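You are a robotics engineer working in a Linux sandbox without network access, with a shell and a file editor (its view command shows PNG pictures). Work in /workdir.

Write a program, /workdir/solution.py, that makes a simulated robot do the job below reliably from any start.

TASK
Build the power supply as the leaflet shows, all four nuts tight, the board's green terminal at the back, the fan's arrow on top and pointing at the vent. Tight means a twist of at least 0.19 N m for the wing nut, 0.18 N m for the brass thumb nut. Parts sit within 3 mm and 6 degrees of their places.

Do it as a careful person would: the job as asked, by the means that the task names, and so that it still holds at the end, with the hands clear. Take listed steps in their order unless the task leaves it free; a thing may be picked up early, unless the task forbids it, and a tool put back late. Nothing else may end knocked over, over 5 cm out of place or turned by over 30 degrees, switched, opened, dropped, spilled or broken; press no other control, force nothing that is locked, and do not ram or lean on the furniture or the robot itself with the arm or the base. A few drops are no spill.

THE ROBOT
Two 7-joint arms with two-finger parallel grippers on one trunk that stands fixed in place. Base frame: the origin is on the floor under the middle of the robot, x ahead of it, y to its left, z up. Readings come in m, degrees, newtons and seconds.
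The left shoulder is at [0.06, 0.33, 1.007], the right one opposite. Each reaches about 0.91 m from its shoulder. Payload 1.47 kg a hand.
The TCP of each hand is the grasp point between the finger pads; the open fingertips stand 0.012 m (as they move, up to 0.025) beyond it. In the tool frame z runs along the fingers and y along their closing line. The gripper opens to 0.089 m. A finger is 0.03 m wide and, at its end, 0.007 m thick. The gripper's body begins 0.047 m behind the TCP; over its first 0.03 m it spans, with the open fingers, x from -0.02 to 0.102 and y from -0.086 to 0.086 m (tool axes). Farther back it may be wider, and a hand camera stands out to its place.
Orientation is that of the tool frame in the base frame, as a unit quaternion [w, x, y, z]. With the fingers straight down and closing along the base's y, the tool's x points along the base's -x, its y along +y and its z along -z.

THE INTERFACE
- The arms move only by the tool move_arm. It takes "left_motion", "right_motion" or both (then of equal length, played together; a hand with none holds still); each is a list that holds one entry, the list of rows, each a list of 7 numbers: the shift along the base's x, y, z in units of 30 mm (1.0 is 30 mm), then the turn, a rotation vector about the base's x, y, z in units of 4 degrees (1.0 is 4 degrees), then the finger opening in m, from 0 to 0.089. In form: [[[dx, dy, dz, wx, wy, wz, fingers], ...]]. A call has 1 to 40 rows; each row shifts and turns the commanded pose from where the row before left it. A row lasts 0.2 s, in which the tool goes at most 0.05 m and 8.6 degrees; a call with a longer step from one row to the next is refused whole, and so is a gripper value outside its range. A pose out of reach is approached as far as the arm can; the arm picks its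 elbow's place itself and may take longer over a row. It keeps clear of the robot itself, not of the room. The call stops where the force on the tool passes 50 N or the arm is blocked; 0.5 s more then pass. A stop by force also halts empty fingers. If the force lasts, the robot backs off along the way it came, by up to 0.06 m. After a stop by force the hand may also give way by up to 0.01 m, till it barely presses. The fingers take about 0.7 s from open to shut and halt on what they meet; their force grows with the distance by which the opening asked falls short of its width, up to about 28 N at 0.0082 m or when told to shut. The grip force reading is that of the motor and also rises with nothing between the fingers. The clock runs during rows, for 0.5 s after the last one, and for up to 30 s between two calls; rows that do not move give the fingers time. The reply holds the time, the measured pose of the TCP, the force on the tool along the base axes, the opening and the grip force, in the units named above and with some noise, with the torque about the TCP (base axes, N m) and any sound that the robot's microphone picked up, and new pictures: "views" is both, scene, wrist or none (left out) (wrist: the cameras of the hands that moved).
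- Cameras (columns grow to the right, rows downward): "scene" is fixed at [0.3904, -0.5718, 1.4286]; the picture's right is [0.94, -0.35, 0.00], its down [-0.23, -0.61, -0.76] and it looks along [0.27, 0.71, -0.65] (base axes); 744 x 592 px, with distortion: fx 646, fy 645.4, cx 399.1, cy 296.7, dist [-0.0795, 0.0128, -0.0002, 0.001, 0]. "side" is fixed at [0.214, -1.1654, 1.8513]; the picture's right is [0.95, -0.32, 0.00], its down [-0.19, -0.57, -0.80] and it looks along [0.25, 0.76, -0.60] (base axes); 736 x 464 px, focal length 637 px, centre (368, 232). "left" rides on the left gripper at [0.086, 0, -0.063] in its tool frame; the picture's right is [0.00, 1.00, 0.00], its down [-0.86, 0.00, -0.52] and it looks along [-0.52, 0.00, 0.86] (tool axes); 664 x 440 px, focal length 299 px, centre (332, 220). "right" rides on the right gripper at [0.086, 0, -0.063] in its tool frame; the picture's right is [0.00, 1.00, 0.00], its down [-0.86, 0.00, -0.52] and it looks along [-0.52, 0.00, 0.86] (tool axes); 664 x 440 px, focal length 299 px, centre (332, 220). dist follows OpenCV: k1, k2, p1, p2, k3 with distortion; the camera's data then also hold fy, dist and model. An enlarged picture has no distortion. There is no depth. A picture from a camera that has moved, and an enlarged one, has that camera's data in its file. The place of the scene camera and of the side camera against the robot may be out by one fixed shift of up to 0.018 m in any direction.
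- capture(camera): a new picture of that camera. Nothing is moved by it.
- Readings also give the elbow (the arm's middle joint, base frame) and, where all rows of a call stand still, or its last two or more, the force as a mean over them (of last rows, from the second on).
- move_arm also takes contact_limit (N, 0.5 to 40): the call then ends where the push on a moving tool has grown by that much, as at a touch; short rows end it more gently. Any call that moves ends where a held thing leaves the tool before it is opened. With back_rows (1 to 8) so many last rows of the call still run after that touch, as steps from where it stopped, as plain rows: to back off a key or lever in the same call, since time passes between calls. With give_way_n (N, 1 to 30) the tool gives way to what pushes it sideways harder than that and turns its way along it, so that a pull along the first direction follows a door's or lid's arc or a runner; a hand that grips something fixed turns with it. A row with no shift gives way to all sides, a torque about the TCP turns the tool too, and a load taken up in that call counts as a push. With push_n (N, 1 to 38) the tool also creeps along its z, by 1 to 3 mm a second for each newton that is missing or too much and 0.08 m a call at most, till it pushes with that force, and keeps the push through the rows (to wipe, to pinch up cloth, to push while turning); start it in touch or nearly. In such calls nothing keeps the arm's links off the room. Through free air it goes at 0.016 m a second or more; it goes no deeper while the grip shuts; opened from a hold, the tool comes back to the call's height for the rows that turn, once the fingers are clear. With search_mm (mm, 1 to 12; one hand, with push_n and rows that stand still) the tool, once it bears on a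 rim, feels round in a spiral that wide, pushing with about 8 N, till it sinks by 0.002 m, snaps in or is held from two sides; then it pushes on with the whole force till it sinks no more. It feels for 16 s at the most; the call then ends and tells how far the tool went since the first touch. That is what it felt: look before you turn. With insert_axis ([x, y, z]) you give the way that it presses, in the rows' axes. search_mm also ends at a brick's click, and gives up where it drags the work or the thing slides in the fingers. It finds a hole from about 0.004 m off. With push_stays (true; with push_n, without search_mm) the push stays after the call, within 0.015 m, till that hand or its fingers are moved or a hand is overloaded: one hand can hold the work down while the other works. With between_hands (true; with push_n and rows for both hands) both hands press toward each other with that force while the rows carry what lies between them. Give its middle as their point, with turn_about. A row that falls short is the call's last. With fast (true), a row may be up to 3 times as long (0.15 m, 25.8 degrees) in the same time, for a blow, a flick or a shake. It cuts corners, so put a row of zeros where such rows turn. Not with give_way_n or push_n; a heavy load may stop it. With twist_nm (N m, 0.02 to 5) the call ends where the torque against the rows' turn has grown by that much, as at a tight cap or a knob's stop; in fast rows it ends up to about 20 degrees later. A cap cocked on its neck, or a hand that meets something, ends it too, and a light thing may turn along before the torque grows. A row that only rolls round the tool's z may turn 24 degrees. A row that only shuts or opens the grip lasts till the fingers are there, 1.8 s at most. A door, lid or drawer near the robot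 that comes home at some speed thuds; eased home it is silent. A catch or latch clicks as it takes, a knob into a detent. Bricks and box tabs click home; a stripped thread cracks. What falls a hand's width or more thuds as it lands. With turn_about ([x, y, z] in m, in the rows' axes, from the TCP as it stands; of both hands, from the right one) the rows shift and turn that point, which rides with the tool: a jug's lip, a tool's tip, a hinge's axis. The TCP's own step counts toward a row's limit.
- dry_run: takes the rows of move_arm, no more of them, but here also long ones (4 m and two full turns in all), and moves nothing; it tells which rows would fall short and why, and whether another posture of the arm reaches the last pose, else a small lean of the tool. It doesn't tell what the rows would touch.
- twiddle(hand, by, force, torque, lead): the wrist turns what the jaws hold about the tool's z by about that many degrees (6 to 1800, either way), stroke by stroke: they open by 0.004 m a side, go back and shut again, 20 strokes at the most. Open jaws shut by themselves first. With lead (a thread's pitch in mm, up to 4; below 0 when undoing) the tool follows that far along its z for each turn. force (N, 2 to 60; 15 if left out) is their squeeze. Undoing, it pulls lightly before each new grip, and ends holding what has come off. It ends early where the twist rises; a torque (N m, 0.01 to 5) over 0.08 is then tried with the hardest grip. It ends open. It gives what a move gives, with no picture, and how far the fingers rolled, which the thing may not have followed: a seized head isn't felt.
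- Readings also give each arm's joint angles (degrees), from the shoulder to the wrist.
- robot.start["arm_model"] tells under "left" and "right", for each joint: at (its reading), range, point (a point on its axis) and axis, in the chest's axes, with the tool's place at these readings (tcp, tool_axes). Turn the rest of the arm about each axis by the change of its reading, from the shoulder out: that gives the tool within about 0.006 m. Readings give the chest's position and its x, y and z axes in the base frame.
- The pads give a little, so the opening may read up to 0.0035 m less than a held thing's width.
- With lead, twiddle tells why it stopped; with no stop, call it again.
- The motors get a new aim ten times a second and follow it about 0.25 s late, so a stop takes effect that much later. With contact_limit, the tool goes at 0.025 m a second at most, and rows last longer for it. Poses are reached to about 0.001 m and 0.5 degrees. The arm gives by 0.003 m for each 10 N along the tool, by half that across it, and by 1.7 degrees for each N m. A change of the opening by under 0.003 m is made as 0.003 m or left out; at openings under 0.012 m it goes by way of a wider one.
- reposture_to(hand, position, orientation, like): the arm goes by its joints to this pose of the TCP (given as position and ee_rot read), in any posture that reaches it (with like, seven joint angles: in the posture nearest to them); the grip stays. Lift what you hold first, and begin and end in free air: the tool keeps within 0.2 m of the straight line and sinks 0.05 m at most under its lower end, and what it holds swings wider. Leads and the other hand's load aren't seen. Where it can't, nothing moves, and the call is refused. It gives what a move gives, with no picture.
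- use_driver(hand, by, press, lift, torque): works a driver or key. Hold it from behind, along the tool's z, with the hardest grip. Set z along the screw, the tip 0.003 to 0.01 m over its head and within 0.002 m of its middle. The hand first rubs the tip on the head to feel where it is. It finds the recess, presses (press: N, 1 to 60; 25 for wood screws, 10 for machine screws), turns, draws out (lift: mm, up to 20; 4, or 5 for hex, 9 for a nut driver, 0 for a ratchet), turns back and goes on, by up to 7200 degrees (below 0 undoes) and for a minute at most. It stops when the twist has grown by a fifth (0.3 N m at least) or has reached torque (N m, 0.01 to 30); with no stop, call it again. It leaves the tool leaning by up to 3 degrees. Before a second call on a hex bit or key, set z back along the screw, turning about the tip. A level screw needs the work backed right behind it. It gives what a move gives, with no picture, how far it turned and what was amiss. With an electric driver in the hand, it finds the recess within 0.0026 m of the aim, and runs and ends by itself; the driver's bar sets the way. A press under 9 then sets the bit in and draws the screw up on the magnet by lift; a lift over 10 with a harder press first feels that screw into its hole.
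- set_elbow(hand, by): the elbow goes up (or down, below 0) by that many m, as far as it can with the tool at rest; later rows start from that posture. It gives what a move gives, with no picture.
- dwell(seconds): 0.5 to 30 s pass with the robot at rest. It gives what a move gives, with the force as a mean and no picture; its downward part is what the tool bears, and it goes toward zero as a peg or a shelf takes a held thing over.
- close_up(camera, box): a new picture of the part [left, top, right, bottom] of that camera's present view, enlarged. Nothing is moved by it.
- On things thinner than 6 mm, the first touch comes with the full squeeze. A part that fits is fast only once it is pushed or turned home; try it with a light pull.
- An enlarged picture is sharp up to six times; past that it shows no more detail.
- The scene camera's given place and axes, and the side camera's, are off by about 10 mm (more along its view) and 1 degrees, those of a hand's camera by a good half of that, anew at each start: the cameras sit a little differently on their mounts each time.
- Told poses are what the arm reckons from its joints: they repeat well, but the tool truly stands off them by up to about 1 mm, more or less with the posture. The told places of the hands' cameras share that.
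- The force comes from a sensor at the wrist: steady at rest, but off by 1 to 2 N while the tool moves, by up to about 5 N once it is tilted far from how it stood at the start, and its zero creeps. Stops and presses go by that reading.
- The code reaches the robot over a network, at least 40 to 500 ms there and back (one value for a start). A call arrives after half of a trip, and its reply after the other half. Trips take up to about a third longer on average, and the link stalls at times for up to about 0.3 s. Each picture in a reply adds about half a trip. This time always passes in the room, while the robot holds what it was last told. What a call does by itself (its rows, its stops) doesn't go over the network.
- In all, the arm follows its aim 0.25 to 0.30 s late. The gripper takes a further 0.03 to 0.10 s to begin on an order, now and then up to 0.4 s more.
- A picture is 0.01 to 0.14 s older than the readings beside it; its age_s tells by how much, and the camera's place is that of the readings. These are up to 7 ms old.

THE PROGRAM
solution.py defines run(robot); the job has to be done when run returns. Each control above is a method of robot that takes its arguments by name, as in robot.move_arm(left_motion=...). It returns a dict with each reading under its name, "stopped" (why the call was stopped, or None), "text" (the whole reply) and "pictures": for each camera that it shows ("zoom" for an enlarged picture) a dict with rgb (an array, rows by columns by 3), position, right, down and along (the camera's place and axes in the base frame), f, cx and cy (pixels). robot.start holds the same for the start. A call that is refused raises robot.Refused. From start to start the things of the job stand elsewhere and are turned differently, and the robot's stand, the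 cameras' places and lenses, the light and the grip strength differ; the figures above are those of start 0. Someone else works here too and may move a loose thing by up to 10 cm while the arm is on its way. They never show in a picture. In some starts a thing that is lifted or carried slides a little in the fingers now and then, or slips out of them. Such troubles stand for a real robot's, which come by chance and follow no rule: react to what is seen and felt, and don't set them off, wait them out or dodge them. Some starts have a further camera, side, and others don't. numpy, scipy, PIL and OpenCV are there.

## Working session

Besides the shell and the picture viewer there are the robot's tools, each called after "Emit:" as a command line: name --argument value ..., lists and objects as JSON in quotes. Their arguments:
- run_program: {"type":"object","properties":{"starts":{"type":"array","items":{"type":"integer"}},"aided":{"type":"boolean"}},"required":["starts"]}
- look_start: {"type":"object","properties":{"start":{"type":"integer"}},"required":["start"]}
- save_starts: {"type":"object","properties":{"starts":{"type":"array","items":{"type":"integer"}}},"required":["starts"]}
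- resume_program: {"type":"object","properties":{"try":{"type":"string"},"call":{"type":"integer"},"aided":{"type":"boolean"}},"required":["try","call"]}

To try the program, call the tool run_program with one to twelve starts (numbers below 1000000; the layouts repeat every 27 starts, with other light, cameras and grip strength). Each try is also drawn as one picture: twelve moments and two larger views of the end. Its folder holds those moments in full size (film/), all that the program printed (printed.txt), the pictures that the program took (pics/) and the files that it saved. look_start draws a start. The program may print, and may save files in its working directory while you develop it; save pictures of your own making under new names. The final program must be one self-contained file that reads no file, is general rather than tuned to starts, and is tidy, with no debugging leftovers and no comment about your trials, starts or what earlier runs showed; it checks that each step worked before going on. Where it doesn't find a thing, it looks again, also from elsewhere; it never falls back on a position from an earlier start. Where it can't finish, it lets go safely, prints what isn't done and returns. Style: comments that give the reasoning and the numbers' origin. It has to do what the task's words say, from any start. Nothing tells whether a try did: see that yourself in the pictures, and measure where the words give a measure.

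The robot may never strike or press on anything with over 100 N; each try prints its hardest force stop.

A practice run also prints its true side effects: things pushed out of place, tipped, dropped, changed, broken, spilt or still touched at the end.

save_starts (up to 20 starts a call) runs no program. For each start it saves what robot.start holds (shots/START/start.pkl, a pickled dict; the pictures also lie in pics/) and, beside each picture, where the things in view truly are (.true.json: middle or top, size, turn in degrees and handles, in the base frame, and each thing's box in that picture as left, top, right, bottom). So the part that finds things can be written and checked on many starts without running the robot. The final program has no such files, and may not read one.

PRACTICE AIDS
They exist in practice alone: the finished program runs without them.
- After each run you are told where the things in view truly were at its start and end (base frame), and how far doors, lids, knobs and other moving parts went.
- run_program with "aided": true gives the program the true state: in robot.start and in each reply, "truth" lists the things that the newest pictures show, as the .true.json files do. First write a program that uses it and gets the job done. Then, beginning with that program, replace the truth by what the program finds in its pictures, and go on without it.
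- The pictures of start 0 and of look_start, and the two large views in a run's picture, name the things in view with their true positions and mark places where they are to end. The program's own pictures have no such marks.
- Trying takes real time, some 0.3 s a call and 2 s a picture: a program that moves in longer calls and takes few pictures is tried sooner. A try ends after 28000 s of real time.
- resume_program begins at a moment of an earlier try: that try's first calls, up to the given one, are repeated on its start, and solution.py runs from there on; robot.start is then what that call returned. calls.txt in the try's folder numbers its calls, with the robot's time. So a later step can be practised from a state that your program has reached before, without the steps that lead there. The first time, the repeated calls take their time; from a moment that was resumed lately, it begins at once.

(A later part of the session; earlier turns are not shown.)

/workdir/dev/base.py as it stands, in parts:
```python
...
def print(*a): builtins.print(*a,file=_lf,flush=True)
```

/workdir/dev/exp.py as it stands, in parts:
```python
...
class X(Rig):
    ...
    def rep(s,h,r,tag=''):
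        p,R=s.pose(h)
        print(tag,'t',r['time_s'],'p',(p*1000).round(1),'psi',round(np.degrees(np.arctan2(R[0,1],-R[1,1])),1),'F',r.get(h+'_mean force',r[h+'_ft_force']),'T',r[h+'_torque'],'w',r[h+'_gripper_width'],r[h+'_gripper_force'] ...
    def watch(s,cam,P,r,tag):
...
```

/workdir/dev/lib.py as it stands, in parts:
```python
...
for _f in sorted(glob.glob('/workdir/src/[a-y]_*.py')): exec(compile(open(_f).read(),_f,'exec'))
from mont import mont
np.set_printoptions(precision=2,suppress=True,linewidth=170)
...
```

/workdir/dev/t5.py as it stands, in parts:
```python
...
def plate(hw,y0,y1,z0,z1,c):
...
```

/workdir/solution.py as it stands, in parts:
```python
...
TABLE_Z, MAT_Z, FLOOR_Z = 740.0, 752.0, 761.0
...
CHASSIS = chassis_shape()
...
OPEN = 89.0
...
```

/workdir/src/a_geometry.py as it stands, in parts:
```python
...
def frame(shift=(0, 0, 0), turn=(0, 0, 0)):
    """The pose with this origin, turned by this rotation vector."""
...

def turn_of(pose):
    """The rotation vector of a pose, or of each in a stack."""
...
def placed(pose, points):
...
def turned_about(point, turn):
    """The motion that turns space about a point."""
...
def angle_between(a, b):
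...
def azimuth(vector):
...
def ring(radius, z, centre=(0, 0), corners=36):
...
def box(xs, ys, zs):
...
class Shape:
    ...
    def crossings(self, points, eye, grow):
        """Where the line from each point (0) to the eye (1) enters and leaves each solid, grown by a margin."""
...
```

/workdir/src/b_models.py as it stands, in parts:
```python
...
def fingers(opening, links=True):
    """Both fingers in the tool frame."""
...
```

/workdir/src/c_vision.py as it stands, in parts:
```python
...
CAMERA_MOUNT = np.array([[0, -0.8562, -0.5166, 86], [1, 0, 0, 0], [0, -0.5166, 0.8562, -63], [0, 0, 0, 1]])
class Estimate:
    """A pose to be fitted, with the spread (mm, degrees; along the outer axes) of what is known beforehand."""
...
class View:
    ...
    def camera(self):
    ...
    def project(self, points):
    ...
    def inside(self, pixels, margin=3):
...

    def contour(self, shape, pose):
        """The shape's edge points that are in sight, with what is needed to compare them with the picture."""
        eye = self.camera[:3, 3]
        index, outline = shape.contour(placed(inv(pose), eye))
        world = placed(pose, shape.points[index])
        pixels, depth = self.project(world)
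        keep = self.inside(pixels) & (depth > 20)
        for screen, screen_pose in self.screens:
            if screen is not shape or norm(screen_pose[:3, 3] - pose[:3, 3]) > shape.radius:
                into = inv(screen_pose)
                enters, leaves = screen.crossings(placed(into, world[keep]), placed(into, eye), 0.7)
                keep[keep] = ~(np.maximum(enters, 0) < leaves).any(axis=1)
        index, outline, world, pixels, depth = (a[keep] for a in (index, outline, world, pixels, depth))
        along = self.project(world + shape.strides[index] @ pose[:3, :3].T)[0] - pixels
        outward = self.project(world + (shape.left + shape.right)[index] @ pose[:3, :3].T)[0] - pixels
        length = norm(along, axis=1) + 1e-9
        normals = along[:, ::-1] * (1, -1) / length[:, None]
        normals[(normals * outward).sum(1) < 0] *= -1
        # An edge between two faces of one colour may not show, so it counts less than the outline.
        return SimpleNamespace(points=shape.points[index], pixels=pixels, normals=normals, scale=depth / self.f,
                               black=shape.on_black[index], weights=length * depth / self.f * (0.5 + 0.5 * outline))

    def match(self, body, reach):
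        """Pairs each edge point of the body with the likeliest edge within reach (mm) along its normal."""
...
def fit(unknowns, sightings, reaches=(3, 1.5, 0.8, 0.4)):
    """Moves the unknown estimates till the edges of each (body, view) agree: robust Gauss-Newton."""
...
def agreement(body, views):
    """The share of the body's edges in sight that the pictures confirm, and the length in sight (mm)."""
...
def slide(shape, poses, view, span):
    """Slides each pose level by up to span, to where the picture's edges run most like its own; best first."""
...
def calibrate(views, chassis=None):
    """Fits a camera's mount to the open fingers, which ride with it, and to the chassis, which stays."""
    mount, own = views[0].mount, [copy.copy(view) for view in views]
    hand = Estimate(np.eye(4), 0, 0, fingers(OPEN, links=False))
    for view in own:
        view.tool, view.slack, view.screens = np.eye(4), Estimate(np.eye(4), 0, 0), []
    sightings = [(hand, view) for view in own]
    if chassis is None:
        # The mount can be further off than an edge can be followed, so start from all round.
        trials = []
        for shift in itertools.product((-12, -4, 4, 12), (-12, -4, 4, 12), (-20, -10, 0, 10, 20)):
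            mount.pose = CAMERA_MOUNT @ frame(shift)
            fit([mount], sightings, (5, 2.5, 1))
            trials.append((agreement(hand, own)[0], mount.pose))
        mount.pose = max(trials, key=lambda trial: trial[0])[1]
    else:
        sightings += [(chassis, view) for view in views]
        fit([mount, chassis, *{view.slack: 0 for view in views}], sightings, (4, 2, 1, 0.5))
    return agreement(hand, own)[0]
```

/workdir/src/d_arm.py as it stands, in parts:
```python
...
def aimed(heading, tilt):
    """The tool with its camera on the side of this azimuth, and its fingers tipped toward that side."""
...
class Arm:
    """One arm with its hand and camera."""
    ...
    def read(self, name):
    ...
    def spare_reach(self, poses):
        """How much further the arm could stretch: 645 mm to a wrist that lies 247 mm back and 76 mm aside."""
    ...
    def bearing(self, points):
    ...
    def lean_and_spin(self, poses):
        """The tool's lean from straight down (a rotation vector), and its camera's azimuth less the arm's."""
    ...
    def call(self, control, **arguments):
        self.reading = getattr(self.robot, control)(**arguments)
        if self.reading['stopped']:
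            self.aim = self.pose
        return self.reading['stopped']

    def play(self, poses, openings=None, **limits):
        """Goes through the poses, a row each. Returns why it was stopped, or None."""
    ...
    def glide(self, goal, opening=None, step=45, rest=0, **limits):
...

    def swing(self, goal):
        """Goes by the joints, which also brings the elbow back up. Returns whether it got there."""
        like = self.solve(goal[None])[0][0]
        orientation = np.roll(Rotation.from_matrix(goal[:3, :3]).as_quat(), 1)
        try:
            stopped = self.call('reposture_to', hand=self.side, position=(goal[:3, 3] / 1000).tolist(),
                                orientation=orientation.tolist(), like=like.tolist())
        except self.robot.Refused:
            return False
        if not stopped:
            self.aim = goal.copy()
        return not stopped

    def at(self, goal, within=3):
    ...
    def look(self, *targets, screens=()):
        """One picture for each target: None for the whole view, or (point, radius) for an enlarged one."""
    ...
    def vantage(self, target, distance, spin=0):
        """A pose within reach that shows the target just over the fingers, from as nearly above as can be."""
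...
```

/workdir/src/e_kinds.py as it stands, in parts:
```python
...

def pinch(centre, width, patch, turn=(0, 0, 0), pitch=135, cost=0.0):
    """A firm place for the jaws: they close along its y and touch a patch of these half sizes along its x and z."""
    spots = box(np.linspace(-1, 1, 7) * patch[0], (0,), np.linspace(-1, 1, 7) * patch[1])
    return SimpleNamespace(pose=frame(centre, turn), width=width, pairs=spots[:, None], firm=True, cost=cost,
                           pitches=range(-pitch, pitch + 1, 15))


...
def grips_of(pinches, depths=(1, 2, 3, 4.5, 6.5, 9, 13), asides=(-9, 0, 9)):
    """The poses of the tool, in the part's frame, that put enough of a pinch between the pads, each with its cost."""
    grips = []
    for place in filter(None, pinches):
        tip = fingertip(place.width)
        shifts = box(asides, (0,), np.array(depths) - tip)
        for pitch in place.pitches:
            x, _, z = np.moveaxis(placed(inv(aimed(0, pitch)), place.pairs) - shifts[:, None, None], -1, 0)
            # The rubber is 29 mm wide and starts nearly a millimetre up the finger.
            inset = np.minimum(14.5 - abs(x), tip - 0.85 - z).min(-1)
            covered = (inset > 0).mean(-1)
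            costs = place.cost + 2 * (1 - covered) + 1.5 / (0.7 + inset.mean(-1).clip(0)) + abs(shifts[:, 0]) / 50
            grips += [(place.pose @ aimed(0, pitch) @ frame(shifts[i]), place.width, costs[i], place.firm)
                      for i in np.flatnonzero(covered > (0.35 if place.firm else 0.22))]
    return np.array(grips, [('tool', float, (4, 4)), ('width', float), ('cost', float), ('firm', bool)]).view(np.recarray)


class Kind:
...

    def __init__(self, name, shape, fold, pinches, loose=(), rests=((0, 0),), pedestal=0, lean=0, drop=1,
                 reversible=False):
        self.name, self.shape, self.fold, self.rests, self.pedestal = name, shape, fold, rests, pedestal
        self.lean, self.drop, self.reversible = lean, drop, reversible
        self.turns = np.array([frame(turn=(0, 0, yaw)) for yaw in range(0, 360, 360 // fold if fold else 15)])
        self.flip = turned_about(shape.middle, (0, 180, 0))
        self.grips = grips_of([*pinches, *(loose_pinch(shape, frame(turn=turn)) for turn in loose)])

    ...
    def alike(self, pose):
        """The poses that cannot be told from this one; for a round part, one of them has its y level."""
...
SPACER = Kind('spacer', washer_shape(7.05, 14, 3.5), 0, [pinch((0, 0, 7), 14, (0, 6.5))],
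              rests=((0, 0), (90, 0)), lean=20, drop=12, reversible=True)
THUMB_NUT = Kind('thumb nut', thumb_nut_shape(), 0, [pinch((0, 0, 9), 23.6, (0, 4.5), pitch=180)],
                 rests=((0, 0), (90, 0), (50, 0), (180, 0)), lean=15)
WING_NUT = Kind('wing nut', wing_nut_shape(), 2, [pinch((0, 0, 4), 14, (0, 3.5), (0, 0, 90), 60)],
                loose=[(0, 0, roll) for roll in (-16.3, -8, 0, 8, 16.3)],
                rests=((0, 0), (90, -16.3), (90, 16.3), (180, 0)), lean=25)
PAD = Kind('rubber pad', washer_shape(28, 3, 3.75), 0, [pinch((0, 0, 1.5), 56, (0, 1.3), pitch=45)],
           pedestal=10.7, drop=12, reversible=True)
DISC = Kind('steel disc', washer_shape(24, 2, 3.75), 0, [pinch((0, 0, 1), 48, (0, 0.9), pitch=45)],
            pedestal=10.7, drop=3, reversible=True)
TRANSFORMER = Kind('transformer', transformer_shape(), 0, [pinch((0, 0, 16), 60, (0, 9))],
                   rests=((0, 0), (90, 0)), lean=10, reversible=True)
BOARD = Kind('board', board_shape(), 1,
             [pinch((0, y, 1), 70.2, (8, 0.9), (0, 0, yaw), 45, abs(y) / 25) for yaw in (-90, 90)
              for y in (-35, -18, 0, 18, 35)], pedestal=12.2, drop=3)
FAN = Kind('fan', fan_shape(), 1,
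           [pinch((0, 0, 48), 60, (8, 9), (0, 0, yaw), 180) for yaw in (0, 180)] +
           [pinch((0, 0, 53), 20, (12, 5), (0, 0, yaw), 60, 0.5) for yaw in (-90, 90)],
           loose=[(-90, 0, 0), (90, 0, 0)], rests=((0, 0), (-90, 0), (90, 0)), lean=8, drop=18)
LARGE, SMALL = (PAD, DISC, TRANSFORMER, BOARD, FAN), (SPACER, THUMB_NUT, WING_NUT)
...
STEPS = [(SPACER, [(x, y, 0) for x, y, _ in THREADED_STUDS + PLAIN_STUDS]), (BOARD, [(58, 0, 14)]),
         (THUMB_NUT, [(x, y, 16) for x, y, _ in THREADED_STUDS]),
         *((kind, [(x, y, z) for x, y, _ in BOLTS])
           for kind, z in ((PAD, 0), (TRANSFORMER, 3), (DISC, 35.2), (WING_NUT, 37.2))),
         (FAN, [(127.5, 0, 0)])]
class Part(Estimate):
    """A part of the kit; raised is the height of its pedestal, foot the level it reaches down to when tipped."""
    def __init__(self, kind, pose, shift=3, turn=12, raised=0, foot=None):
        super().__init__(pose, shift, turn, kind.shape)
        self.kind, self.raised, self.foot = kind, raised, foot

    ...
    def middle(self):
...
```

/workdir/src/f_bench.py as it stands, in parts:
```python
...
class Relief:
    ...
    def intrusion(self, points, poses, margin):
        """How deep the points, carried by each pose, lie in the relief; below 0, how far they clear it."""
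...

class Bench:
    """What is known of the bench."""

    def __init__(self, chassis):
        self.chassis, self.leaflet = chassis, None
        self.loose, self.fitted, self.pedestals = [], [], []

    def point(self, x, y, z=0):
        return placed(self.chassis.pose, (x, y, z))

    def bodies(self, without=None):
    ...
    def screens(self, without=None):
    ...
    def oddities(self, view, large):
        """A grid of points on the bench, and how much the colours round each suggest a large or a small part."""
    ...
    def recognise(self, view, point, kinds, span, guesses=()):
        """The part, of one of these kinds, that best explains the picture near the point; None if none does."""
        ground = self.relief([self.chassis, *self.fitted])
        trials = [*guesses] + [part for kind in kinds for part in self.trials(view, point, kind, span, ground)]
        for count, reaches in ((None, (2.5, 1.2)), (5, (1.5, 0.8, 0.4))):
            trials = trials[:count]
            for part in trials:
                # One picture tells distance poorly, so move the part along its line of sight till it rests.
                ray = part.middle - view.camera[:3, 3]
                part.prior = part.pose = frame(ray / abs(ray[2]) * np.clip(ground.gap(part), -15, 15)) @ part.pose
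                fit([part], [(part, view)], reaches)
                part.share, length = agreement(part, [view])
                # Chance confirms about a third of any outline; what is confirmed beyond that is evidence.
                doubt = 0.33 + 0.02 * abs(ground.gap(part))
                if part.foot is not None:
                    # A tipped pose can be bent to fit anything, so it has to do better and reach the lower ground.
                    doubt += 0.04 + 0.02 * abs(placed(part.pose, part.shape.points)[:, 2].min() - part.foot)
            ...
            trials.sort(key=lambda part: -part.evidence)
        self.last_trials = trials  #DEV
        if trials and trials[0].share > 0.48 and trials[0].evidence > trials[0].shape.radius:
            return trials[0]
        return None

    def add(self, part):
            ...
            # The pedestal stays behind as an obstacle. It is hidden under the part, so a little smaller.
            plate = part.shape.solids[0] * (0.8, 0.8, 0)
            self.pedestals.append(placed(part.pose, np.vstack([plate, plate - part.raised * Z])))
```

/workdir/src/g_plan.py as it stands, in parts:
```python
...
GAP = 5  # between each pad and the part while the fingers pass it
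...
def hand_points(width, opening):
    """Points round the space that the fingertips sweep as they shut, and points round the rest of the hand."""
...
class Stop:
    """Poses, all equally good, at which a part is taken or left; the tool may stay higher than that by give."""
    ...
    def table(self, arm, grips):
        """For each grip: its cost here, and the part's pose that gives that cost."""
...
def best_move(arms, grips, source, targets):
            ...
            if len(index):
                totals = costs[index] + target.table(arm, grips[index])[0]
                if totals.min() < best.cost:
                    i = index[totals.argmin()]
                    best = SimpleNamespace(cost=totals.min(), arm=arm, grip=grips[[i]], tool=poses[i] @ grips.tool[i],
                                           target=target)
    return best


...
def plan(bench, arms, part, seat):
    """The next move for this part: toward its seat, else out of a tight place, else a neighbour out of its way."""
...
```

```bash
cd /workdir; python - <<'E'
p='src/c_vision.py'; s=open(p).read()
a=s.index("    def contour(self, shape, pose):"); b=s.index("        index, outline, world, pixels, depth = (a[keep]")
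s=s[:a]+'''    def riding(self):
        """The same view in the tool frame, for things that move with the hand."""
        view = copy.copy(self)
        view.tool, view.slack, view.screens = np.eye(4), Estimate(np.eye(4), 0, 0), [(self.screens[0][0], np.eye(4))]
        return view

    def shows(self, points, shape, pose):
        """Which of these points of a shape are in the picture and not behind anything else."""
        world, eye = placed(pose, points), self.camera[:3, 3]
        pixels, depth = self.project(world)
        keep = self.inside(pixels) & (depth > 20)
        for screen, screen_pose in self.screens:
            if screen is not shape or norm(screen_pose[:3, 3] - pose[:3, 3]) > shape.radius:
                into = inv(screen_pose)
                enters, leaves = screen.crossings(placed(into, world[keep]), placed(into, eye), 0.7)
                keep[keep] = ~(np.maximum(enters, 0) < leaves).any(axis=1)
        return keep

    def contour(self, shape, pose):
        """The shape's edge points that are in sight, with what is needed to compare them with the picture."""
        index, outline = shape.contour(placed(inv(pose), self.camera[:3, 3]))
        keep = self.shows(shape.points[index], shape, pose)
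        index, outline = index[keep], outline[keep]
        world = placed(pose, shape.points[index])
        pixels, depth = self.project(world)
'''+s[s.index("        along = self.project(world + shape.strides"):]
s=s.replace('''    mount, own = views[0].mount, [copy.copy(view) for view in views]
    hand = Estimate(np.eye(4), 0, 0, fingers(OPEN, links=False))
    for view in own:
        view.tool, view.slack, view.screens = np.eye(4), Estimate(np.eye(4), 0, 0), []
''','''    mount, own = views[0].mount, [view.riding() for view in views]
    hand = Estimate(np.eye(4), 0, 0, fingers(OPEN, links=False))
    for view in own:
        view.screens = []
''')
open(p,'w').write(s)

p='src/f_bench.py'; s=open(p).read()
s=s.replace('''class Bench:
''','''def read_arrow(fan):
    """Turns the fan's pose to suit the white arrow and label in its views. Returns whether no doubt is left."""
    arrow = box(range(-7, 8), range(-8, 9), (60,))
    arrow = arrow[abs(arrow[:, 1]) < np.where(arrow[:, 0] < 0.8, 3.2, 1.17 * (8 - arrow[:, 0]))]
    marks = [(arrow, box((-5, 5), (-18, -13, 13, 18), (60,)), Z),
             (box((10,), range(-6, 7, 2), range(24, 37, 2)), box((10,), (-24, 24), (6, 54)), X)]
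    poses = [fan.pose @ turned_about(fan.shape.middle, (roll, 0, 0)) @ turned_about(fan.shape.middle, (0, 0, yaw))
             for roll in range(0, 360, 90) for yaw in (0, 180)]
    votes = np.zeros(len(poses))
    for (i, pose), view, (white, black, normal) in itertools.product(enumerate(poses), fan.views, marks):
        if angle_between(pose[:3, :3] @ normal, view.camera[:3, 3] - placed(pose, white[0])) < 75:
            pixels = [view.project(placed(pose, spots[view.shows(spots, fan.shape, pose)]))[0].round().astype(int)
                      for spots in (white, black)]
            light, dark = (view.vivid[spots[:, 1], spots[:, 0]].mean(-1) + 10 for spots in pixels)
            if len(dark):
                # A mark is some three times as bright as the plastic beside it, whatever the light.
                votes[i] += np.clip(2 * np.log(light / np.median(dark)) - 1.1, -0.5, 0.5).sum()
    fan.prior = fan.pose = poses[votes.argmax()]
    fan.votes = votes  #DEV
    return np.diff(np.sort(votes))[-1] > 12


def grip_seen(view, kind, expected):
    """The pose of a held part in the tool frame, as the picture shows it; None if it doesn't."""
    view = view.riding()
    # The jaws fix it along their closing line. It most likely stayed as it was taken, but it may have slid or swung.
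    trials = [Part(kind, expected, (1, 0.3, 0.7), (1.5, 2, 1.5))]
    trials += [Part(kind, frame((x, 0, z)) @ turned_about((0, 0, 18), (0, swing, 0)) @ expected, (3, 0.5, 3), (5, 12, 5))
               for x, z, swing in itertools.product((0, -5, 5), (0, 5), (0, -20, 20))]
    for part in trials:
        fit([part], [(part, view)], (3, 1.5, 0.8, 0.4))
        part.share = agreement(part, [view])[0]
    best = max(trials, key=lambda part: part.share + 0.06 * (part is trials[0]))
    log('grip', kind.name, trials.index(best), best.share, trials[0].share, pv(best.pose @ inv(expected)))  #DEV
    snap(view, [best], f'grip {best.share:.2f}')  #DEV
    return best.pose if best.share > 0.4 else None


class Bench:
''')
s=s.replace('''        if trials and trials[0].share > 0.48 and trials[0].evidence > trials[0].shape.radius:
            return trials[0]
        return None
''','''        if not trials or trials[0].share < 0.5 or trials[0].evidence < trials[0].shape.radius:
            return None
        # What is half hidden is easily taken for something else.
        best = trials[0]
        return best if view.shows(best.shape.points, best.shape, best.pose).mean() > 0.55 else None
''')
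s=s.replace('''            plate = part.shape.solids[0] * (0.8, 0.8, 0)
            self.pedestals.append(placed(part.pose, np.vstack([plate, plate - part.raised * Z])))
''','''            plate = placed(part.pose, part.shape.solids[0] * (0.8, 0.8, 0))
            plate[:, 2] = part.pose[:3, 3][2] if part.pose[2, 2] > 0 else plate[:, 2] - 2 * part.shape.middle[2]
            self.pedestals = [other for other in self.pedestals if norm(other.mean(0) - plate.mean(0)) > 15]
            self.pedestals.append(np.vstack([plate, plate - part.raised * Z]))
''').replace("""            plate[:, 2] = part.pose[:3, 3][2] if part.pose[2, 2] > 0 else plate[:, 2] - 2 * part.shape.middle[2]
""","")
open(p,'w').write(s)

p='src/e_kinds.py'; s=open(p).read()
s=s.replace("self.kind, self.raised, self.foot = kind, raised, foot","self.kind, self.raised, self.foot, self.views = kind, raised, foot, []")
s=s.replace("np.array(grips, [('tool', float, (4, 4)), ('width', float), ('cost', float), ('firm', bool)]).view(np.recarray)","np.array(grips, GRIP).view(np.recarray)")
s=s.replace("def pinch(centre","GRIP = [('tool', float, (4, 4)), ('width', float), ('cost', float), ('firm', bool)]\n\n\ndef pinch(centre",1)
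open(p,'w').write(s)

p='src/g_plan.py'; s=open(p).read()
s=s.replace('''                totals = costs[index] + target.table(arm, grips[index])[0]
                if totals.min() < best.cost:
                    i = index[totals.argmin()]
                    best = SimpleNamespace(cost=totals.min(), arm=arm, grip=grips[[i]], tool=poses[i] @ grips.tool[i],
                                           target=target)''','''                totals, ends = target.table(arm, grips[index])
                totals += costs[index]
                if totals.min() < best.cost:
                    i, end = index[totals.argmin()], ends[totals.argmin()]
                    best = SimpleNamespace(cost=totals.min(), arm=arm, grip=grips[[i]], tool=poses[i] @ grips.tool[i],
                                           target=target, end=end)''')
open(p,'w').write(s)

p='src/d_arm.py'; s=open(p).read()
s=s.replace('''    def swing(self''','''    def shift(self, by, **details):
        return self.glide(frame(by) @ self.aim, **details)

    def settle(self, goal):
        """Takes out what is left of the arm's error, which its readings show."""
        for _ in range(3):
            miss = goal[:3, 3] - self.pose[:3, 3]
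            if not 0.3 < norm(miss) < 5:
                break
            self.shift(miss, rest=1)

    def grip(self, opening):
        self.play([self.aim] * 2, opening)

    def swing(self''')
s=s.replace('''        self.reading = getattr(self.robot, control)(**arguments)
''','''        self.reading = getattr(self.robot, control)(**arguments)
        trace(self, control, arguments)  #DEV
''')
open(p,'w').write(s)
E
cat > src/h_crew.py <<'E'


# ---------------------------------------------------------------------------
# Getting about and looking.
# ---------------------------------------------------------------------------

class Trouble(Exception):
    """A step did not work; another look and another try may mend it."""


class Crew:
    """Both arms at the bench. One works while the other waits at its side."""

    def __init__(self, robot):
        self.arms = [Arm(robot, 'right'), Arm(robot, 'left')]
        self.bench, self.working = None, None

    # Getting about

    @staticmethod
    def raised(arm, pose, level):
        """The pose at that level or higher, drawn in as far as the arm's reach demands."""
        pose = frame(Z * max(level - pose[2, 3], 0)) @ pose
        while arm.spare_reach(pose) < 6:
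            pose = frame((arm.shoulder - pose[:3, 3]) * (0.005, 0.005, 0)) @ pose
        return pose

    def gate(self, arm, pose):
        """A high pose in front of the leaflet, from which the arm can swing freely."""
        behind = placed(inv(self.bench.chassis.pose), pose[:3, 3])[1]
        place = pose[:3, 3] - max(behind, 0) * self.bench.chassis.pose[:3, 1]
        return self.raised(arm, frame(place) @ aimed(arm.bearing(place) + arm.lean_and_spin(pose)[1], 15), 950)

    def cross(self, arm, goal, load=None):
        """Up, across and down in straight lines, no higher than needed."""
        relief = self.bench.relief(self.bench.bodies())
        points = np.vstack([*hand_points(round(arm.width), round(arm.width))] + ([] if load is None else [load]))
        for level in range(760, 1100, 15):
            corners = [self.raised(arm, pose, level) for pose in (arm.aim, goal)]
            if relief.intrusion(points, np.array(arm.way(*corners, 12, 5)), 10).max() < -8:
                break
        way = [arm.aim]
        for corner in (*corners, goal):
            if not np.allclose(corner, way[-1]):
                # The motors lag, so a row's rest keeps them from cutting the corner.
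                way += arm.way(way[-1], corner, 45 if load is None else 25) + [corner]
        if stopped := arm.play(way[1:]):
            raise Trouble(f'the {arm.side} arm was stopped: {stopped}')

    def travel(self, arm, goal):
        """Takes the empty hand to the goal. A long way is made by the joints, which keeps the elbow up."""
        if self.working not in (None, arm):
            self.park(self.working)
        self.working = arm
        if len(arm.way(arm.aim, goal)) > 4:
            self.cross(arm, self.gate(arm, arm.aim))
            arm.swing(self.gate(arm, goal))
        self.cross(arm, goal)
        if not arm.at(goal, 5):
            arm.aim = arm.pose
            raise Trouble(f'the {arm.side} arm fell short')

    def park(self, arm):
        place = np.array([400, 470 * np.sign(arm.shoulder[1]), 1030])
        if self.bench:
            self.cross(arm, self.gate(arm, arm.aim))
        if not arm.swing(frame(place) @ aimed(arm.bearing(place), 20)):
            raise Trouble(f'the {arm.side} arm cannot get out of the way')
        self.working = None

    def hover(self, arm, tool, least, load=None):
        """The pose over the tool pose, by the least height or more, at which the hand and its load are clear."""
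        points = np.vstack(hand_points(OPEN, OPEN) if load is None else [*hand_points(*[round(arm.width)] * 2), load])
        height = self.bench.relief(self.bench.bodies()).intrusion(points, tool, 10) + 10
        return self.raised(arm, tool, tool[2, 3] + max(height, least))

    def overlook(self, point, distance):
        """Brings a camera over the point, that of the working arm if it is near enough. Returns its arm."""
        for arm in sorted(self.arms, key=lambda arm: norm(point - arm.shoulder) - 100 * (arm is self.working)):
            square = azimuth(self.bench.chassis.pose[:3, 1]) - arm.bearing(point)
            if (pose := arm.vantage(point, distance, square)) is not None:
                self.travel(arm, pose)
                return arm
        raise Trouble('neither camera can get there')

    # Looking

    def find_chassis(self):
        """Finds the chassis, and with its help measures how each camera sits on its hand."""
        right, left = self.arms
        self.park(left)
        for side in (0, 200, -200):
            right.swing(right.vantage(np.array([620, side, FLOOR_Z]), 420, -20))
            first, = right.look(None)
            trials = [slide(CHASSIS, [frame((x, y, FLOOR_Z), yaw * Z) for yaw in range(-126, -53, 4)], first, 85)[:1]
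                      for x in (620, 740) for y in range(side - 240, side + 241, 120)]
            pose = max(sum(trials, []), key=lambda trial: trial[0])[1]
            chassis = Estimate(pose, (30, 30, 1), (0.02, 0.02, 10), CHASSIS)
            if self.calibrate(right, chassis, 60, [first]):
                break
        else:
            raise Trouble('the chassis is nowhere to be seen')
        self.bench = Bench(Estimate(chassis.pose, 0.4, (0.02, 0.02, 0.1), CHASSIS))
        self.park(right)
        if not any(self.calibrate(left, self.bench.chassis, spin, []) for spin in (-60, -20, 20)):
            raise Trouble('the left camera cannot be calibrated')
        self.working = left

    @staticmethod
    def calibrate(arm, chassis, spin, earlier):
        pose = arm.vantage(chassis.pose[:3, 3], 230, spin)
        if pose is None or not arm.swing(pose):
            return False
        views = arm.look(None, (placed(pose, 10 * Z), 45))
        calibrate(views)
        fit([chassis], [(chassis, view) for view in earlier], (12, 6, 3))
        share = calibrate(earlier + views, chassis)
        log('cal', arm.side, share, agreement(chassis, views[:1])[0], pv(inv(CAMERA_MOUNT) @ arm.mount.pose), pv(chassis.pose))  #DEV
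        return share > 0.5 and agreement(chassis, views[:1])[0] > 0.55

    def find_leaflet(self):
        """The leaflet stands close behind the mat, and the hands must not knock it over."""
        bench = self.bench
        for side in (0, 120, -120):
            view, = self.overlook(bench.point(side, 130), 420).look(None)
            poses = [frame((0, 180, TABLE_Z - FLOOR_Z), (0, 0, yaw)) for yaw in range(-24, 25, 2)]
            trials = [Estimate(pose, (20, 20, 2), (0.5, 0.5, 4), LEAFLET)
                      for _, pose in slide(LEAFLET, bench.chassis.pose @ poses, view, 170)[:3]]
            for trial in trials:
                fit([trial], [(trial, view)], (12, 6, 3, 2))
            bench.leaflet = max(trials, key=lambda trial: agreement(trial, [view])[0])
            log('leaflet', agreement(bench.leaflet, [view]), pv(inv(bench.chassis.pose) @ bench.leaflet.pose))  #DEV
            snap(view, [bench.leaflet], 'leaflet')  #DEV
            if agreement(bench.leaflet, [view])[0] > 0.4:
                return

    def examine(self, arm, point, kinds, span, guesses=()):
        """Takes an enlarged picture of the point and notes the part that lies there, if any."""
        radius = max(kind.shape.radius for kind in kinds) + span
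        view, = arm.look((point, radius), screens=self.bench.screens())
        if part := self.bench.recognise(view, point, kinds, span, guesses):
            part.views = [view]
            self.bench.add(part)
        for b in self.bench.last_trials[:1]: log('examine', bool(part), b.kind.name, b.share, b.evidence, placed(inv(self.bench.chassis.pose), b.middle), 'tilt', angle_between(Z, b.pose[:3, 2]), b.raised); snap(view, [b], f'{bool(part)} {b.kind.name} {b.share:.2f}')  #DEV
        return part

    def scan(self, point, distance):
        """Looks down on the bench round the point and examines whatever stands out from the ground."""
        bench, arm = self.bench, self.overlook(point, distance)
        view, = arm.look(None)
        snap(view, [], 'scan')  #DEV
        for kinds, span, misses in ((LARGE, 35, 2), (SMALL, 12, 3)):
            tried = []
            while misses:
                grid, odd = bench.oddities(view, large=kinds is LARGE)
                odd[~view.inside(view.project(grid)[0], 1.2 * span * view.f / distance + 10)] = 0
                odd[norm(grid - point, axis=-1) > 0.7 * distance] = 0
                for spot in tried:
                    odd[norm(grid - spot, axis=-1) < 1.5 * span] = 0
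                if odd.max() < 0.25:
                    break
                tried.append(grid.reshape(-1, 3)[odd.argmax()])
                misses -= not self.examine(arm, tried[-1], kinds, span)

    def survey(self, enough=lambda: False, distance=340, inward=0):
        """Scans the whole bench, out along one row and back along the other, or until enough is found."""
        for x, y in ((-110, 40), (-330, 40), (-310, -120), (-100, -120), (100, -120), (310, -120), (330, 40), (110, 40)):
            if not enough():
                self.scan(self.bench.point(x - np.sign(x) * inward, y, -10), distance)

    def search(self, kind, near):
        """Makes sure that a loose part of this kind is known, looking first where one was last seen."""
        def enough():
            return any(part.kind is kind for part in self.bench.loose)

        if not enough() and near is not None:
            self.scan(near, 280)
        self.survey(enough)
        if not enough():
            # It may have been taken for something else, so start afresh, from other places.
            self.bench.loose.clear()
            self.survey(distance=290, inward=-60)
        if not enough():
            raise Trouble(f'no {kind.name} is to be seen')

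    def read_fan(self, fan):
        """Looks at the fan from one side after another till it is clear where its arrow is."""
        for offset in ring(120, 0, corners=5):
            if read_arrow(fan):
                break
            arm = self.overlook(fan.middle - offset, 270)
            fan.views += arm.look((fan.middle, 60), screens=self.bench.screens())
            snap(fan.views[-1], [fan], 'round')  #DEV
        read_arrow(fan)
        log('arrow', fan.votes, pv(fan.pose))  #DEV
E
cat > src/i_fitter.py <<'E'


# ---------------------------------------------------------------------------
# Handling the parts.
# ---------------------------------------------------------------------------

def way_out(tool):
    """The most upward direction in which the fingers slide off what lies between them."""
    way = Z - tool[2, 1] * tool[:3, 1]
    return way / norm(way)


class Fitter(Crew):
    """Takes the parts to their seats."""

    def __init__(self, robot):
        super().__init__(robot)
        self.last_seen = {}

    def confirm(self, arm, part):
        """Looks at a loose part from where the hand is, and returns it as it lies now."""
        self.bench.loose.remove(part)
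        self.last_seen[part.kind] = part.middle
        guess = Part(part.kind, part.pose, part.spread[:3], part.spread[3:], part.raised, part.foot)
        seen = self.examine(arm, part.middle, [part.kind], 15, [guess])
        if not seen:
            raise Trouble(f'the {part.kind.name} is not where it was')
        if seen.kind is FAN:
            seen.views += part.views * bool(norm(seen.middle - part.middle) < 4)
            self.read_fan(seen)
        return seen

    def approach(self, part, seat):
        """Brings a hand over whatever is to be moved next for this part, and returns that move."""
        if part.kind is FAN:
            self.read_fan(part)
        looks = []
        while move := plan(self.bench, self.arms, part, seat):
            arm, hover = move.arm, self.hover(move.arm, move.tool, 40)
            log('plan', move.part.kind.name, arm.side, move.cost, 'final', move.target.final, 'give', move.target.give, 'grip', move.grip.width, move.grip.cost, 'tilt', tilt_of(move.tool), tilt_of(move.end @ move.grip.tool[0]), 'spare', arm.spare_reach(move.tool))  #DEV
            # The arm's errors change with its posture, so the last look should be from near the grip.
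            near = len(arm.way(arm.aim, hover, 25, 25)) == 1 or len(looks) > 2
            self.travel(arm, hover)
            if near and looks[-1:] == [(arm, move.part)] or len(looks) > 5:
                return move
            seen = self.confirm(arm, move.part)
            part = seen if move.part is part else part
            looks.append((arm, seen))
        self.bench.loose.remove(part)
        raise Trouble(f'there is no way to take the {part.kind.name}')

    @staticmethod
    def lower(arm, goal, way, careful):
        """Comes down along the way to the goal, the last stretch slowly. Returns by how much a touch kept it short."""
        near = frame(way * careful) @ goal
        # The force reading wavers by 2 N while the arm moves.
        if not arm.glide(near, step=5, rest=1, contact_limit=5):
            arm.settle(near)
            arm.shift(-way * careful, step=1.5, rest=1, contact_limit=4)
        log('lower', arm.pose[:3, 3] - goal[:3, 3], arm.read('ft_force'), arm.reading['stopped'])  #DEV
        return (arm.pose - goal)[:3, 3] @ way

    def withdraw(self, arm, opening):
        """Lets go and draws the hand up, to where it can open fully and look."""
        arm.grip(opening)
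        arm.shift(way_out(arm.aim) * 20, step=7)
        arm.glide(self.hover(arm, arm.aim, 20), rest=1)
        arm.grip(OPEN)

    def take(self, move):
        arm, part, width = move.arm, move.part, move.grip.width[0]
        opening, way = min(width + 2 * GAP, OPEN), way_out(move.tool)
        arm.glide(frame(way * (arm.aim - move.tool)[2, 3] / way[2]) @ move.tool, opening, rest=3)
        short = self.lower(arm, move.tool, way, 6)
        if short < 2.5:
            arm.grip(0)
        log('take', part.kind.name, 'width', width, arm.width, 'force', arm.read('ft_force'))  #DEV
        snap(arm.look((placed(arm.pose, 20 * Z), 50))[0], [part], 'take')  #DEV
        # The pads give by up to 3.5 mm, and a loose pinch may settle into a narrower one.
        least = width - 5 if move.grip.firm[0] else width / 2
        if short >= 2.5 or not least < arm.width < width + 4:
            self.withdraw(arm, opening)
            raise Trouble(f'the fingers missed the {part.kind.name}')
        self.bench.loose.remove(part)
        move.grip.tool[0] = move.grip.tool[0] @ inv(move.tool) @ arm.pose
        move.held = arm.width
        arm.shift(way * 15, step=4)

    def check_hold(self, move):
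        """Raises Trouble if the part has left the fingers."""
        arm = move.arm
        if arm.width < move.held / 2:
            self.last_seen[move.part.kind] = np.r_[arm.pose[:2, 3], MAT_Z]
            arm.grip(OPEN)
            raise Trouble(f'the {move.part.kind.name} slipped out of the fingers')

    def carry(self, move, pose):
        """Brings the held part over this pose, low enough for a good look."""
        load = placed(inv(move.grip.tool[0]), move.part.shape.points)
        try:
            self.cross(move.arm, self.hover(move.arm, pose @ move.grip.tool[0], 12, load), load)
        finally:
            self.check_hold(move)

    def sight(self, move):
        """Measures how the part is held and where the chassis is from here. Returns the tool pose for setting it down."""
        arm, kind, chassis = move.arm, move.part.kind, self.bench.chassis
        expected = inv(move.grip.tool[0])
        close, = arm.look((placed(arm.pose @ expected, kind.shape.middle), kind.shape.radius + 25))
        held = grip_seen(close, kind, expected)
        if held is None:
            return None
        move.grip.tool[0] = inv(held)
        costs, poses = Stop(move.end[None], move.target.relief, move.target.give + 4).table(arm, move.grip)
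        if np.isinf(costs[0]):
            return None
        if not move.target.final:
            return poses[0] @ inv(held)
        close.screens += [*self.bench.screens(), (kind.shape, close.tool @ held)]
        whole, = arm.look(None, screens=close.screens[1:])
        whole.slack = close.slack = slack = Estimate(np.eye(4), 1, 0.15)
        fit([slack], [(chassis, whole), (chassis, close)], (2.5, 1.5, 0.8))
        log('sight', agreement(chassis, [whole]), agreement(chassis, [close]), pv(slack.pose), 'lift', (poses[0] - move.end)[2, 3])  #DEV
        snap(close, [chassis], 'sight')  #DEV
        return poses[0] @ inv(held) @ inv(slack.pose)

    def put(self, move):
        """Sets the held part down at the move's target. Returns whether that worked; if not, it is still held."""
        arm, kind = move.arm, move.part.kind
        for attempt in range(4):
            self.carry(move, move.end)
            tool = self.sight(move)
            self.check_hold(move)
            if tool is None:
                return False
            above = frame(Z * (arm.aim - tool)[2, 3]) @ tool
            arm.glide(above, step=10)
            if not move.target.final:
                self.lower(arm, tool, Z, 6)
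                return True
            entry = kind.entry - (move.end - self.seat)[2, 3]
            short = self.lower(arm, tool, Z, entry + 3)
            self.check_hold(move)
            if short < 1.5 or short < min(entry - 4, kind.drop):
                return True
            arm.glide(above, step=5)
        return False

    def transfer(self, move):
        """Makes one move. Returns whether the part was left at the move's target, rather than taken back."""
        arm, part = move.arm, move.part
        self.take(move)
        done = self.put(move)
        if not done:
            self.carry(move, move.tool @ inv(move.grip.tool[0]))
            self.lower(arm, move.tool, Z, 15)
        part = Part(part.kind, arm.pose @ inv(move.grip.tool[0]), raised=0 if done else part.raised)
        self.bench.loose.append(part)
        self.withdraw(arm, min(move.grip.width[0] + 2 * GAP, OPEN))
        return part, done

    def seated(self, arm, part, seat):
        """Looks at a part on its seat. Returns how high it sits, or None if it is not there."""
        self.bench.loose.remove(part)
        view, = arm.look((placed(seat, part.shape.middle), part.shape.radius + 15), screens=self.bench.screens())
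        pose = min(part.kind.alike(seat), key=lambda pose: norm(turn_of(inv(pose) @ part.pose)))
        trials = [Part(part.kind, frame(height * Z) @ pose, (0.5, 0.5, 2), (2, 2, 10))
                  for height in (0, (part.middle - placed(pose, part.shape.middle))[2])]
        for trial in trials:
            fit([trial], [(trial, view)])
            trial.share = agreement(trial, [view])[0]
        best = max(trials, key=lambda trial: trial.share)
        off = best.middle - placed(seat, part.shape.middle)
        log('seated', part.kind.name, [t.share for t in trials], off, angle_between(best.pose[:3, 2], pose[:3, 2]))  #DEV
        snap(view, [best], f'seated {best.share:.2f}')  #DEV
        return best if best.share > 0.45 and norm(off[:2]) < 2.5 else None

    def fit_part(self, kind, seat):
        """Gets one part of this kind onto the seat."""
        bench, self.seat = self.bench, seat
        for _ in range(14):
            try:
                self.search(kind, self.last_seen.get(kind))
                part = min((part for part in bench.loose if part.kind is kind),
                           key=lambda part: norm(part.middle - seat[:3, 3]))
                move = self.approach(part, frame(Z * kind.thread) @ seat)
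                part, done = self.transfer(move)
                if not (done and move.target.final):
                    self.confirm(move.arm, part)
                    continue
                self.last_seen[kind] = seat[:3, 3]
                if part := self.seated(move.arm, part, seat):
                    bench.fitted.append(part)
                    return part
            except Trouble as trouble:
                print(f'Trying again: {trouble}.')
                log('TROUBLE', trouble)  #DEV
        raise Trouble(f'a {kind.name} would not go to its place')
E
python - <<'E'
p='/workdir/src/e_kinds.py'; s=open(p).read()
s=s.replace("lean=0, drop=1,\n                 reversible=False):","lean=0, drop=1,\n                 entry=0, thread=0, reversible=False):")
s=s.replace("        self.turns = np.array","        self.entry, self.thread = entry, thread\n        self.turns = np.array")
s=s.replace("lean=20, drop=12,","lean=20, drop=12, entry=23,").replace("(180, 0)), lean=15)","(180, 0)), lean=15, entry=7, thread=4)").replace("(180, 0)), lean=25)","(180, 0)), lean=25, entry=7, thread=4)")
s=s.replace("pedestal=10.7, drop=12,","pedestal=10.7, drop=12, entry=44,").replace("pedestal=10.7, drop=3,","pedestal=10.7, drop=3, entry=9,").replace("lean=10, reversible","lean=10, entry=41, reversible").replace("pedestal=12.2, drop=3","pedestal=12.2, drop=3, entry=9").replace("lean=8, drop=18","lean=8, drop=18, entry=35")
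open(p,'w').write(s)
E
cat > dev/debug.py <<'E'
import os,time,traceback,pickle
np.set_printoptions(precision=2,suppress=True,linewidth=200)
_D=SimpleNamespace(log=None,n=0,calls=0,t=0,trace=None,t0=time.time())
def _fmt(x):
    if isinstance(x,(float,np.floating)): return f'{x:.2f}'
    if isinstance(x,(list,tuple)): return '('+' '.join(map(_fmt,x))+')'
    return str(x)
def log(*a):
    if _D.log is None: _D.log=open('log.txt','w')
    print(f'[{_D.t:.0f}s p{_D.n}]',*map(_fmt,a),file=_D.log,flush=True)
def pv(T): return np.r_[T[:3,3],turn_of(T)]
def tilt_of(T): return round(angle_between(-Z,T[:3,0])-90)
def trace(arm,control,arguments):
    if _D.trace is None: _D.trace=open('trace.txt','w')
    _D.t=arm.reading['time_s']; rows=arguments.get(arm.side+'_motion',[[]])[0]
    print(f'{_D.t:.1f}',arm.side[0],control[:4],len(rows),arm.pose[:3,3].round(1),'err',(arm.pose-arm.aim)[:3,3].round(1) if control=='move_arm' else '',f'w{arm.width:.1f}','F',arm.read('ft_force'),'T',arm.read('torque'),arm.read('joint angles').round().astype(int),arm.reading['stopped'] or '',file=_D.trace,flush=True)
    if 'sound' in arm.reading['text'] or 'heard' in arm.reading['text']: log('SOUND',[l for l in arm.reading['text'].split('\n') if 'sound' in l or 'heard' in l])
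def snap(view,bodies,label):
    os.makedirs('dbg',exist_ok=True); im=view.rgb[...,::-1].copy()
    for b in bodies:
        if m:=view.match(b,0.6):
            for p,n,c in zip(m.pixels,m.normals,m.clarity*np.exp(-(m.offsets/m.reach)**2)):
                t=n[::-1]*(1,-1)*1.5
                cv2.line(im,tuple(int(x) for x in (p+t)*16),tuple(int(x) for x in (p-t)*16),(0,0,255) if c<.3 else (255,0,255) if c<.6 else (255,255,0),1,cv2.LINE_AA,4)
    cv2.putText(im,f'{_D.n} {label}',(6,28),0,0.9,(0,0,255),2); cv2.imwrite(f'dbg/{_D.n:03d}.jpg',im)
    pickle.dump(dict(jpg=cv2.imencode('.png',view.rgb)[1],f=view.f,c=view.centre+.5,tool=view.tool,slack=view.slack.pose,mount=view.mount.pose,width=getattr(view,'width',89),bodies=[(getattr(getattr(b,'kind',None),'name',None),b.pose) for b in bodies]),open(f'dbg/{_D.n:03d}.pkl','wb'))
    _D.n+=1
E
cat > dev/stage1.py <<'E'
def run(robot):
    f=Fitter(robot)
    try:
        f.find_chassis(); f.find_leaflet(); f.survey()
        log('SURVEY',sorted(p.kind.name[:3]+f'{p.share:.2f}' for p in f.bench.loose))
        for kind,seats in STEPS:
            for s in seats:
                f.fit_part(kind,f.bench.chassis.pose@frame(s)); log('DONE',kind.name)
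    except Exception: log(traceback.format_exc())
    log('cpu',time.process_time(),'real',time.time()-_D.t0)
E
sed -i "s#^from mont import mont#from mont import mont\ndef log(*a): pass\nsnap=trace=log#" dev/lib.py
python dev/build.py debug stage1
```

```text
1568 lines
```

Emit:
run_program --starts '[2,0]' --aided true

```text
start 2: the program ran to its end; ended at 2436 s after 1375 calls; force stops 0; side effects: none; picture: runs/013_start2/film.png
truly, at the start (base frame, m): rubber pad middle [0.507, 0.207, 0.764], turned -87.0 degrees; ring transformer middle [0.589, 0.41, 0.765], turned 27.0 degrees; steel clamp disc middle [0.597, 0.212, 0.764], turned -87.0 degrees; rubber pad middle [0.501, 0.306, 0.764], turned -87.0 degrees; ring transformer middle [0.728, 0.208, 0.768], turned -118.0 degrees; steel clamp disc middle [0.591, 0.312, 0.764], turned -87.0 degrees; nylon spacer middle [0.664, -0.293, 0.759], turned 33.0 degrees; nylon spacer middle [0.452, -0.363, 0.747], turned 146.0 degrees; nylon spacer middle [0.768, -0.32, 0.759], turned -146.0 degrees; nylon spacer middle [0.541, -0.178, 0.759], turned 135.0 degrees; rectifier board middle [0.677, -0.214, 0.78], turned -87.0 degrees; cooling fan middle [0.708, -0.344, 0.782], turned 158.0 degrees; wing nut middle [0.519, 0.136, 0.759], turned 130.0 degrees; wing nut middle [0.453, 0.115, 0.759], turned -106.0 degrees; brass thumb nut middle [0.439, -0.049, 0.747], turned 51.0 degrees; brass thumb nut middle [0.516, -0.123, 0.759], turned -136.0 degrees
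truly, at the end (base frame, m): rubber pad middle [0.507, 0.207, 0.764], turned -87.0 degrees; ring transformer middle [0.589, 0.411, 0.764], turned 27.0 degrees; steel clamp disc middle [0.597, 0.212, 0.764], turned -87.0 degrees; rubber pad middle [0.501, 0.306, 0.764], turned -87.0 degrees; ring transformer middle [0.728, 0.208, 0.768], turned -118.0 degrees; steel clamp disc middle [0.591, 0.312, 0.764], turned -87.0 degrees; nylon spacer middle [0.605, -0.035, 0.767], turned 111.0 degrees; nylon spacer middle [0.696, -0.029, 0.767], turned 177.0 degrees; nylon spacer middle [0.608, -0.087, 0.767], turned -73.0 degrees; nylon spacer middle [0.7, -0.081, 0.767], turned 99.0 degrees; rectifier board middle [0.677, -0.214, 0.78], turned -87.0 degrees; cooling fan middle [0.708, -0.344, 0.782], turned 158.0 degrees; wing nut middle [0.521, 0.135, 0.759], turned 130.0 degrees; wing nut middle [0.454, 0.117, 0.759], turned -106.0 degrees; brass thumb nut middle [0.439, -0.049, 0.747], turned 51.0 degrees; brass thumb nut middle [0.516, -0.123, 0.759], turned -136.0 degrees
Trying again: no board is to be seen.
Trying again: no board is to be seen.
Trying again: no board is to be seen.
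Trying again: no board is to be seen.
Trying again: no board is to be seen.
Trying again: no board is to be seen.
Trying again: no board is to be seen.
Trying again: no board is to be seen.
Trying again: no board is to be seen.
Trying again: no board is to be seen.
Trying again: no board is to be seen.
Trying again: no board is to be seen.
Trying again: no board is to be seen.
Trying again: no board is to be seen.

start 0: the program ran to its end; ended at 722 s after 472 calls; force stops 0; side effects: none; picture: runs/013_start0/film.png
truly, at the start (base frame, m): rubber pad middle [0.574, 0.279, 0.764], turned -88.0 degrees; ring transformer middle [0.741, 0.262, 0.768], turned 4.0 degrees; steel clamp disc middle [0.664, 0.282, 0.764], turned -88.0 degrees; rubber pad middle [0.571, 0.379, 0.764], turned -88.0 degrees; ring transformer middle [0.782, 0.483, 0.765], turned -32.0 degrees; steel clamp disc middle [0.661, 0.382, 0.764], turned -88.0 degrees; nylon spacer middle [0.548, -0.141, 0.759], turned -112.0 degrees; nylon spacer middle [0.676, -0.206, 0.759], turned -12.0 degrees; nylon spacer middle [0.556, -0.186, 0.759], turned 16.0 degrees; nylon spacer middle [0.662, -0.25, 0.759], turned 39.0 degrees; rectifier board middle [0.732, -0.146, 0.78], turned -88.0 degrees; cooling fan middle [0.852, -0.191, 0.777], turned 79.0 degrees; wing nut middle [0.534, 0.21, 0.759], turned -118.0 degrees; wing nut middle [0.593, 0.101, 0.759], turned -81.0 degrees; brass thumb nut middle [0.542, 0.01, 0.759], turned 118.0 degrees; brass thumb nut middle [0.555, -0.058, 0.759], turned -3.0 degrees
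truly, at the end (base frame, m): rubber pad middle [0.574, 0.279, 0.764], turned -88.0 degrees; ring transformer middle [0.741, 0.262, 0.768], turned 4.0 degrees; steel clamp disc middle [0.664, 0.282, 0.764], turned -88.0 degrees; rubber pad middle [0.571, 0.379, 0.764], turned -88.0 degrees; ring transformer middle [0.783, 0.493, 0.763], turned -34.0 degrees; steel clamp disc middle [0.661, 0.382, 0.764], turned -88.0 degrees; nylon spacer middle [0.666, 0.035, 0.767], turned -29.0 degrees; nylon spacer middle [0.759, -0.013, 0.767], turned -61.0 degrees; nylon spacer middle [0.757, 0.038, 0.767], turned 16.0 degrees; nylon spacer middle [0.667, -0.017, 0.767], turned 120.0 degrees; rectifier board middle [0.732, -0.147, 0.78], turned -90.0 degrees; cooling fan middle [0.86, -0.188, 0.776], turned 78.0 degrees; wing nut middle [0.534, 0.211, 0.759], turned -119.0 degrees; wing nut middle [0.593, 0.101, 0.759], turned -81.0 degrees; brass thumb nut middle [0.542, 0.01, 0.759], turned 118.0 degrees; brass thumb nut middle [0.555, -0.057, 0.759], turned -3.0 degrees
Trying again: the fingers missed the board.
Trying again: the fingers missed the board.
Trying again: the fingers missed the board.
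Trying again: the fingers missed the board.
Trying again: the fingers missed the board.
Trying again: the fingers missed the board.
Trying again: the fingers missed the board.
Trying again: the fingers missed the board.
Trying again: the fingers missed the board.
Trying again: the fingers missed the board.
Trying again: the fingers missed the board.
Trying again: the fingers missed the board.
Trying again: the fingers missed the board.
Trying again: the fingers missed the board.
```

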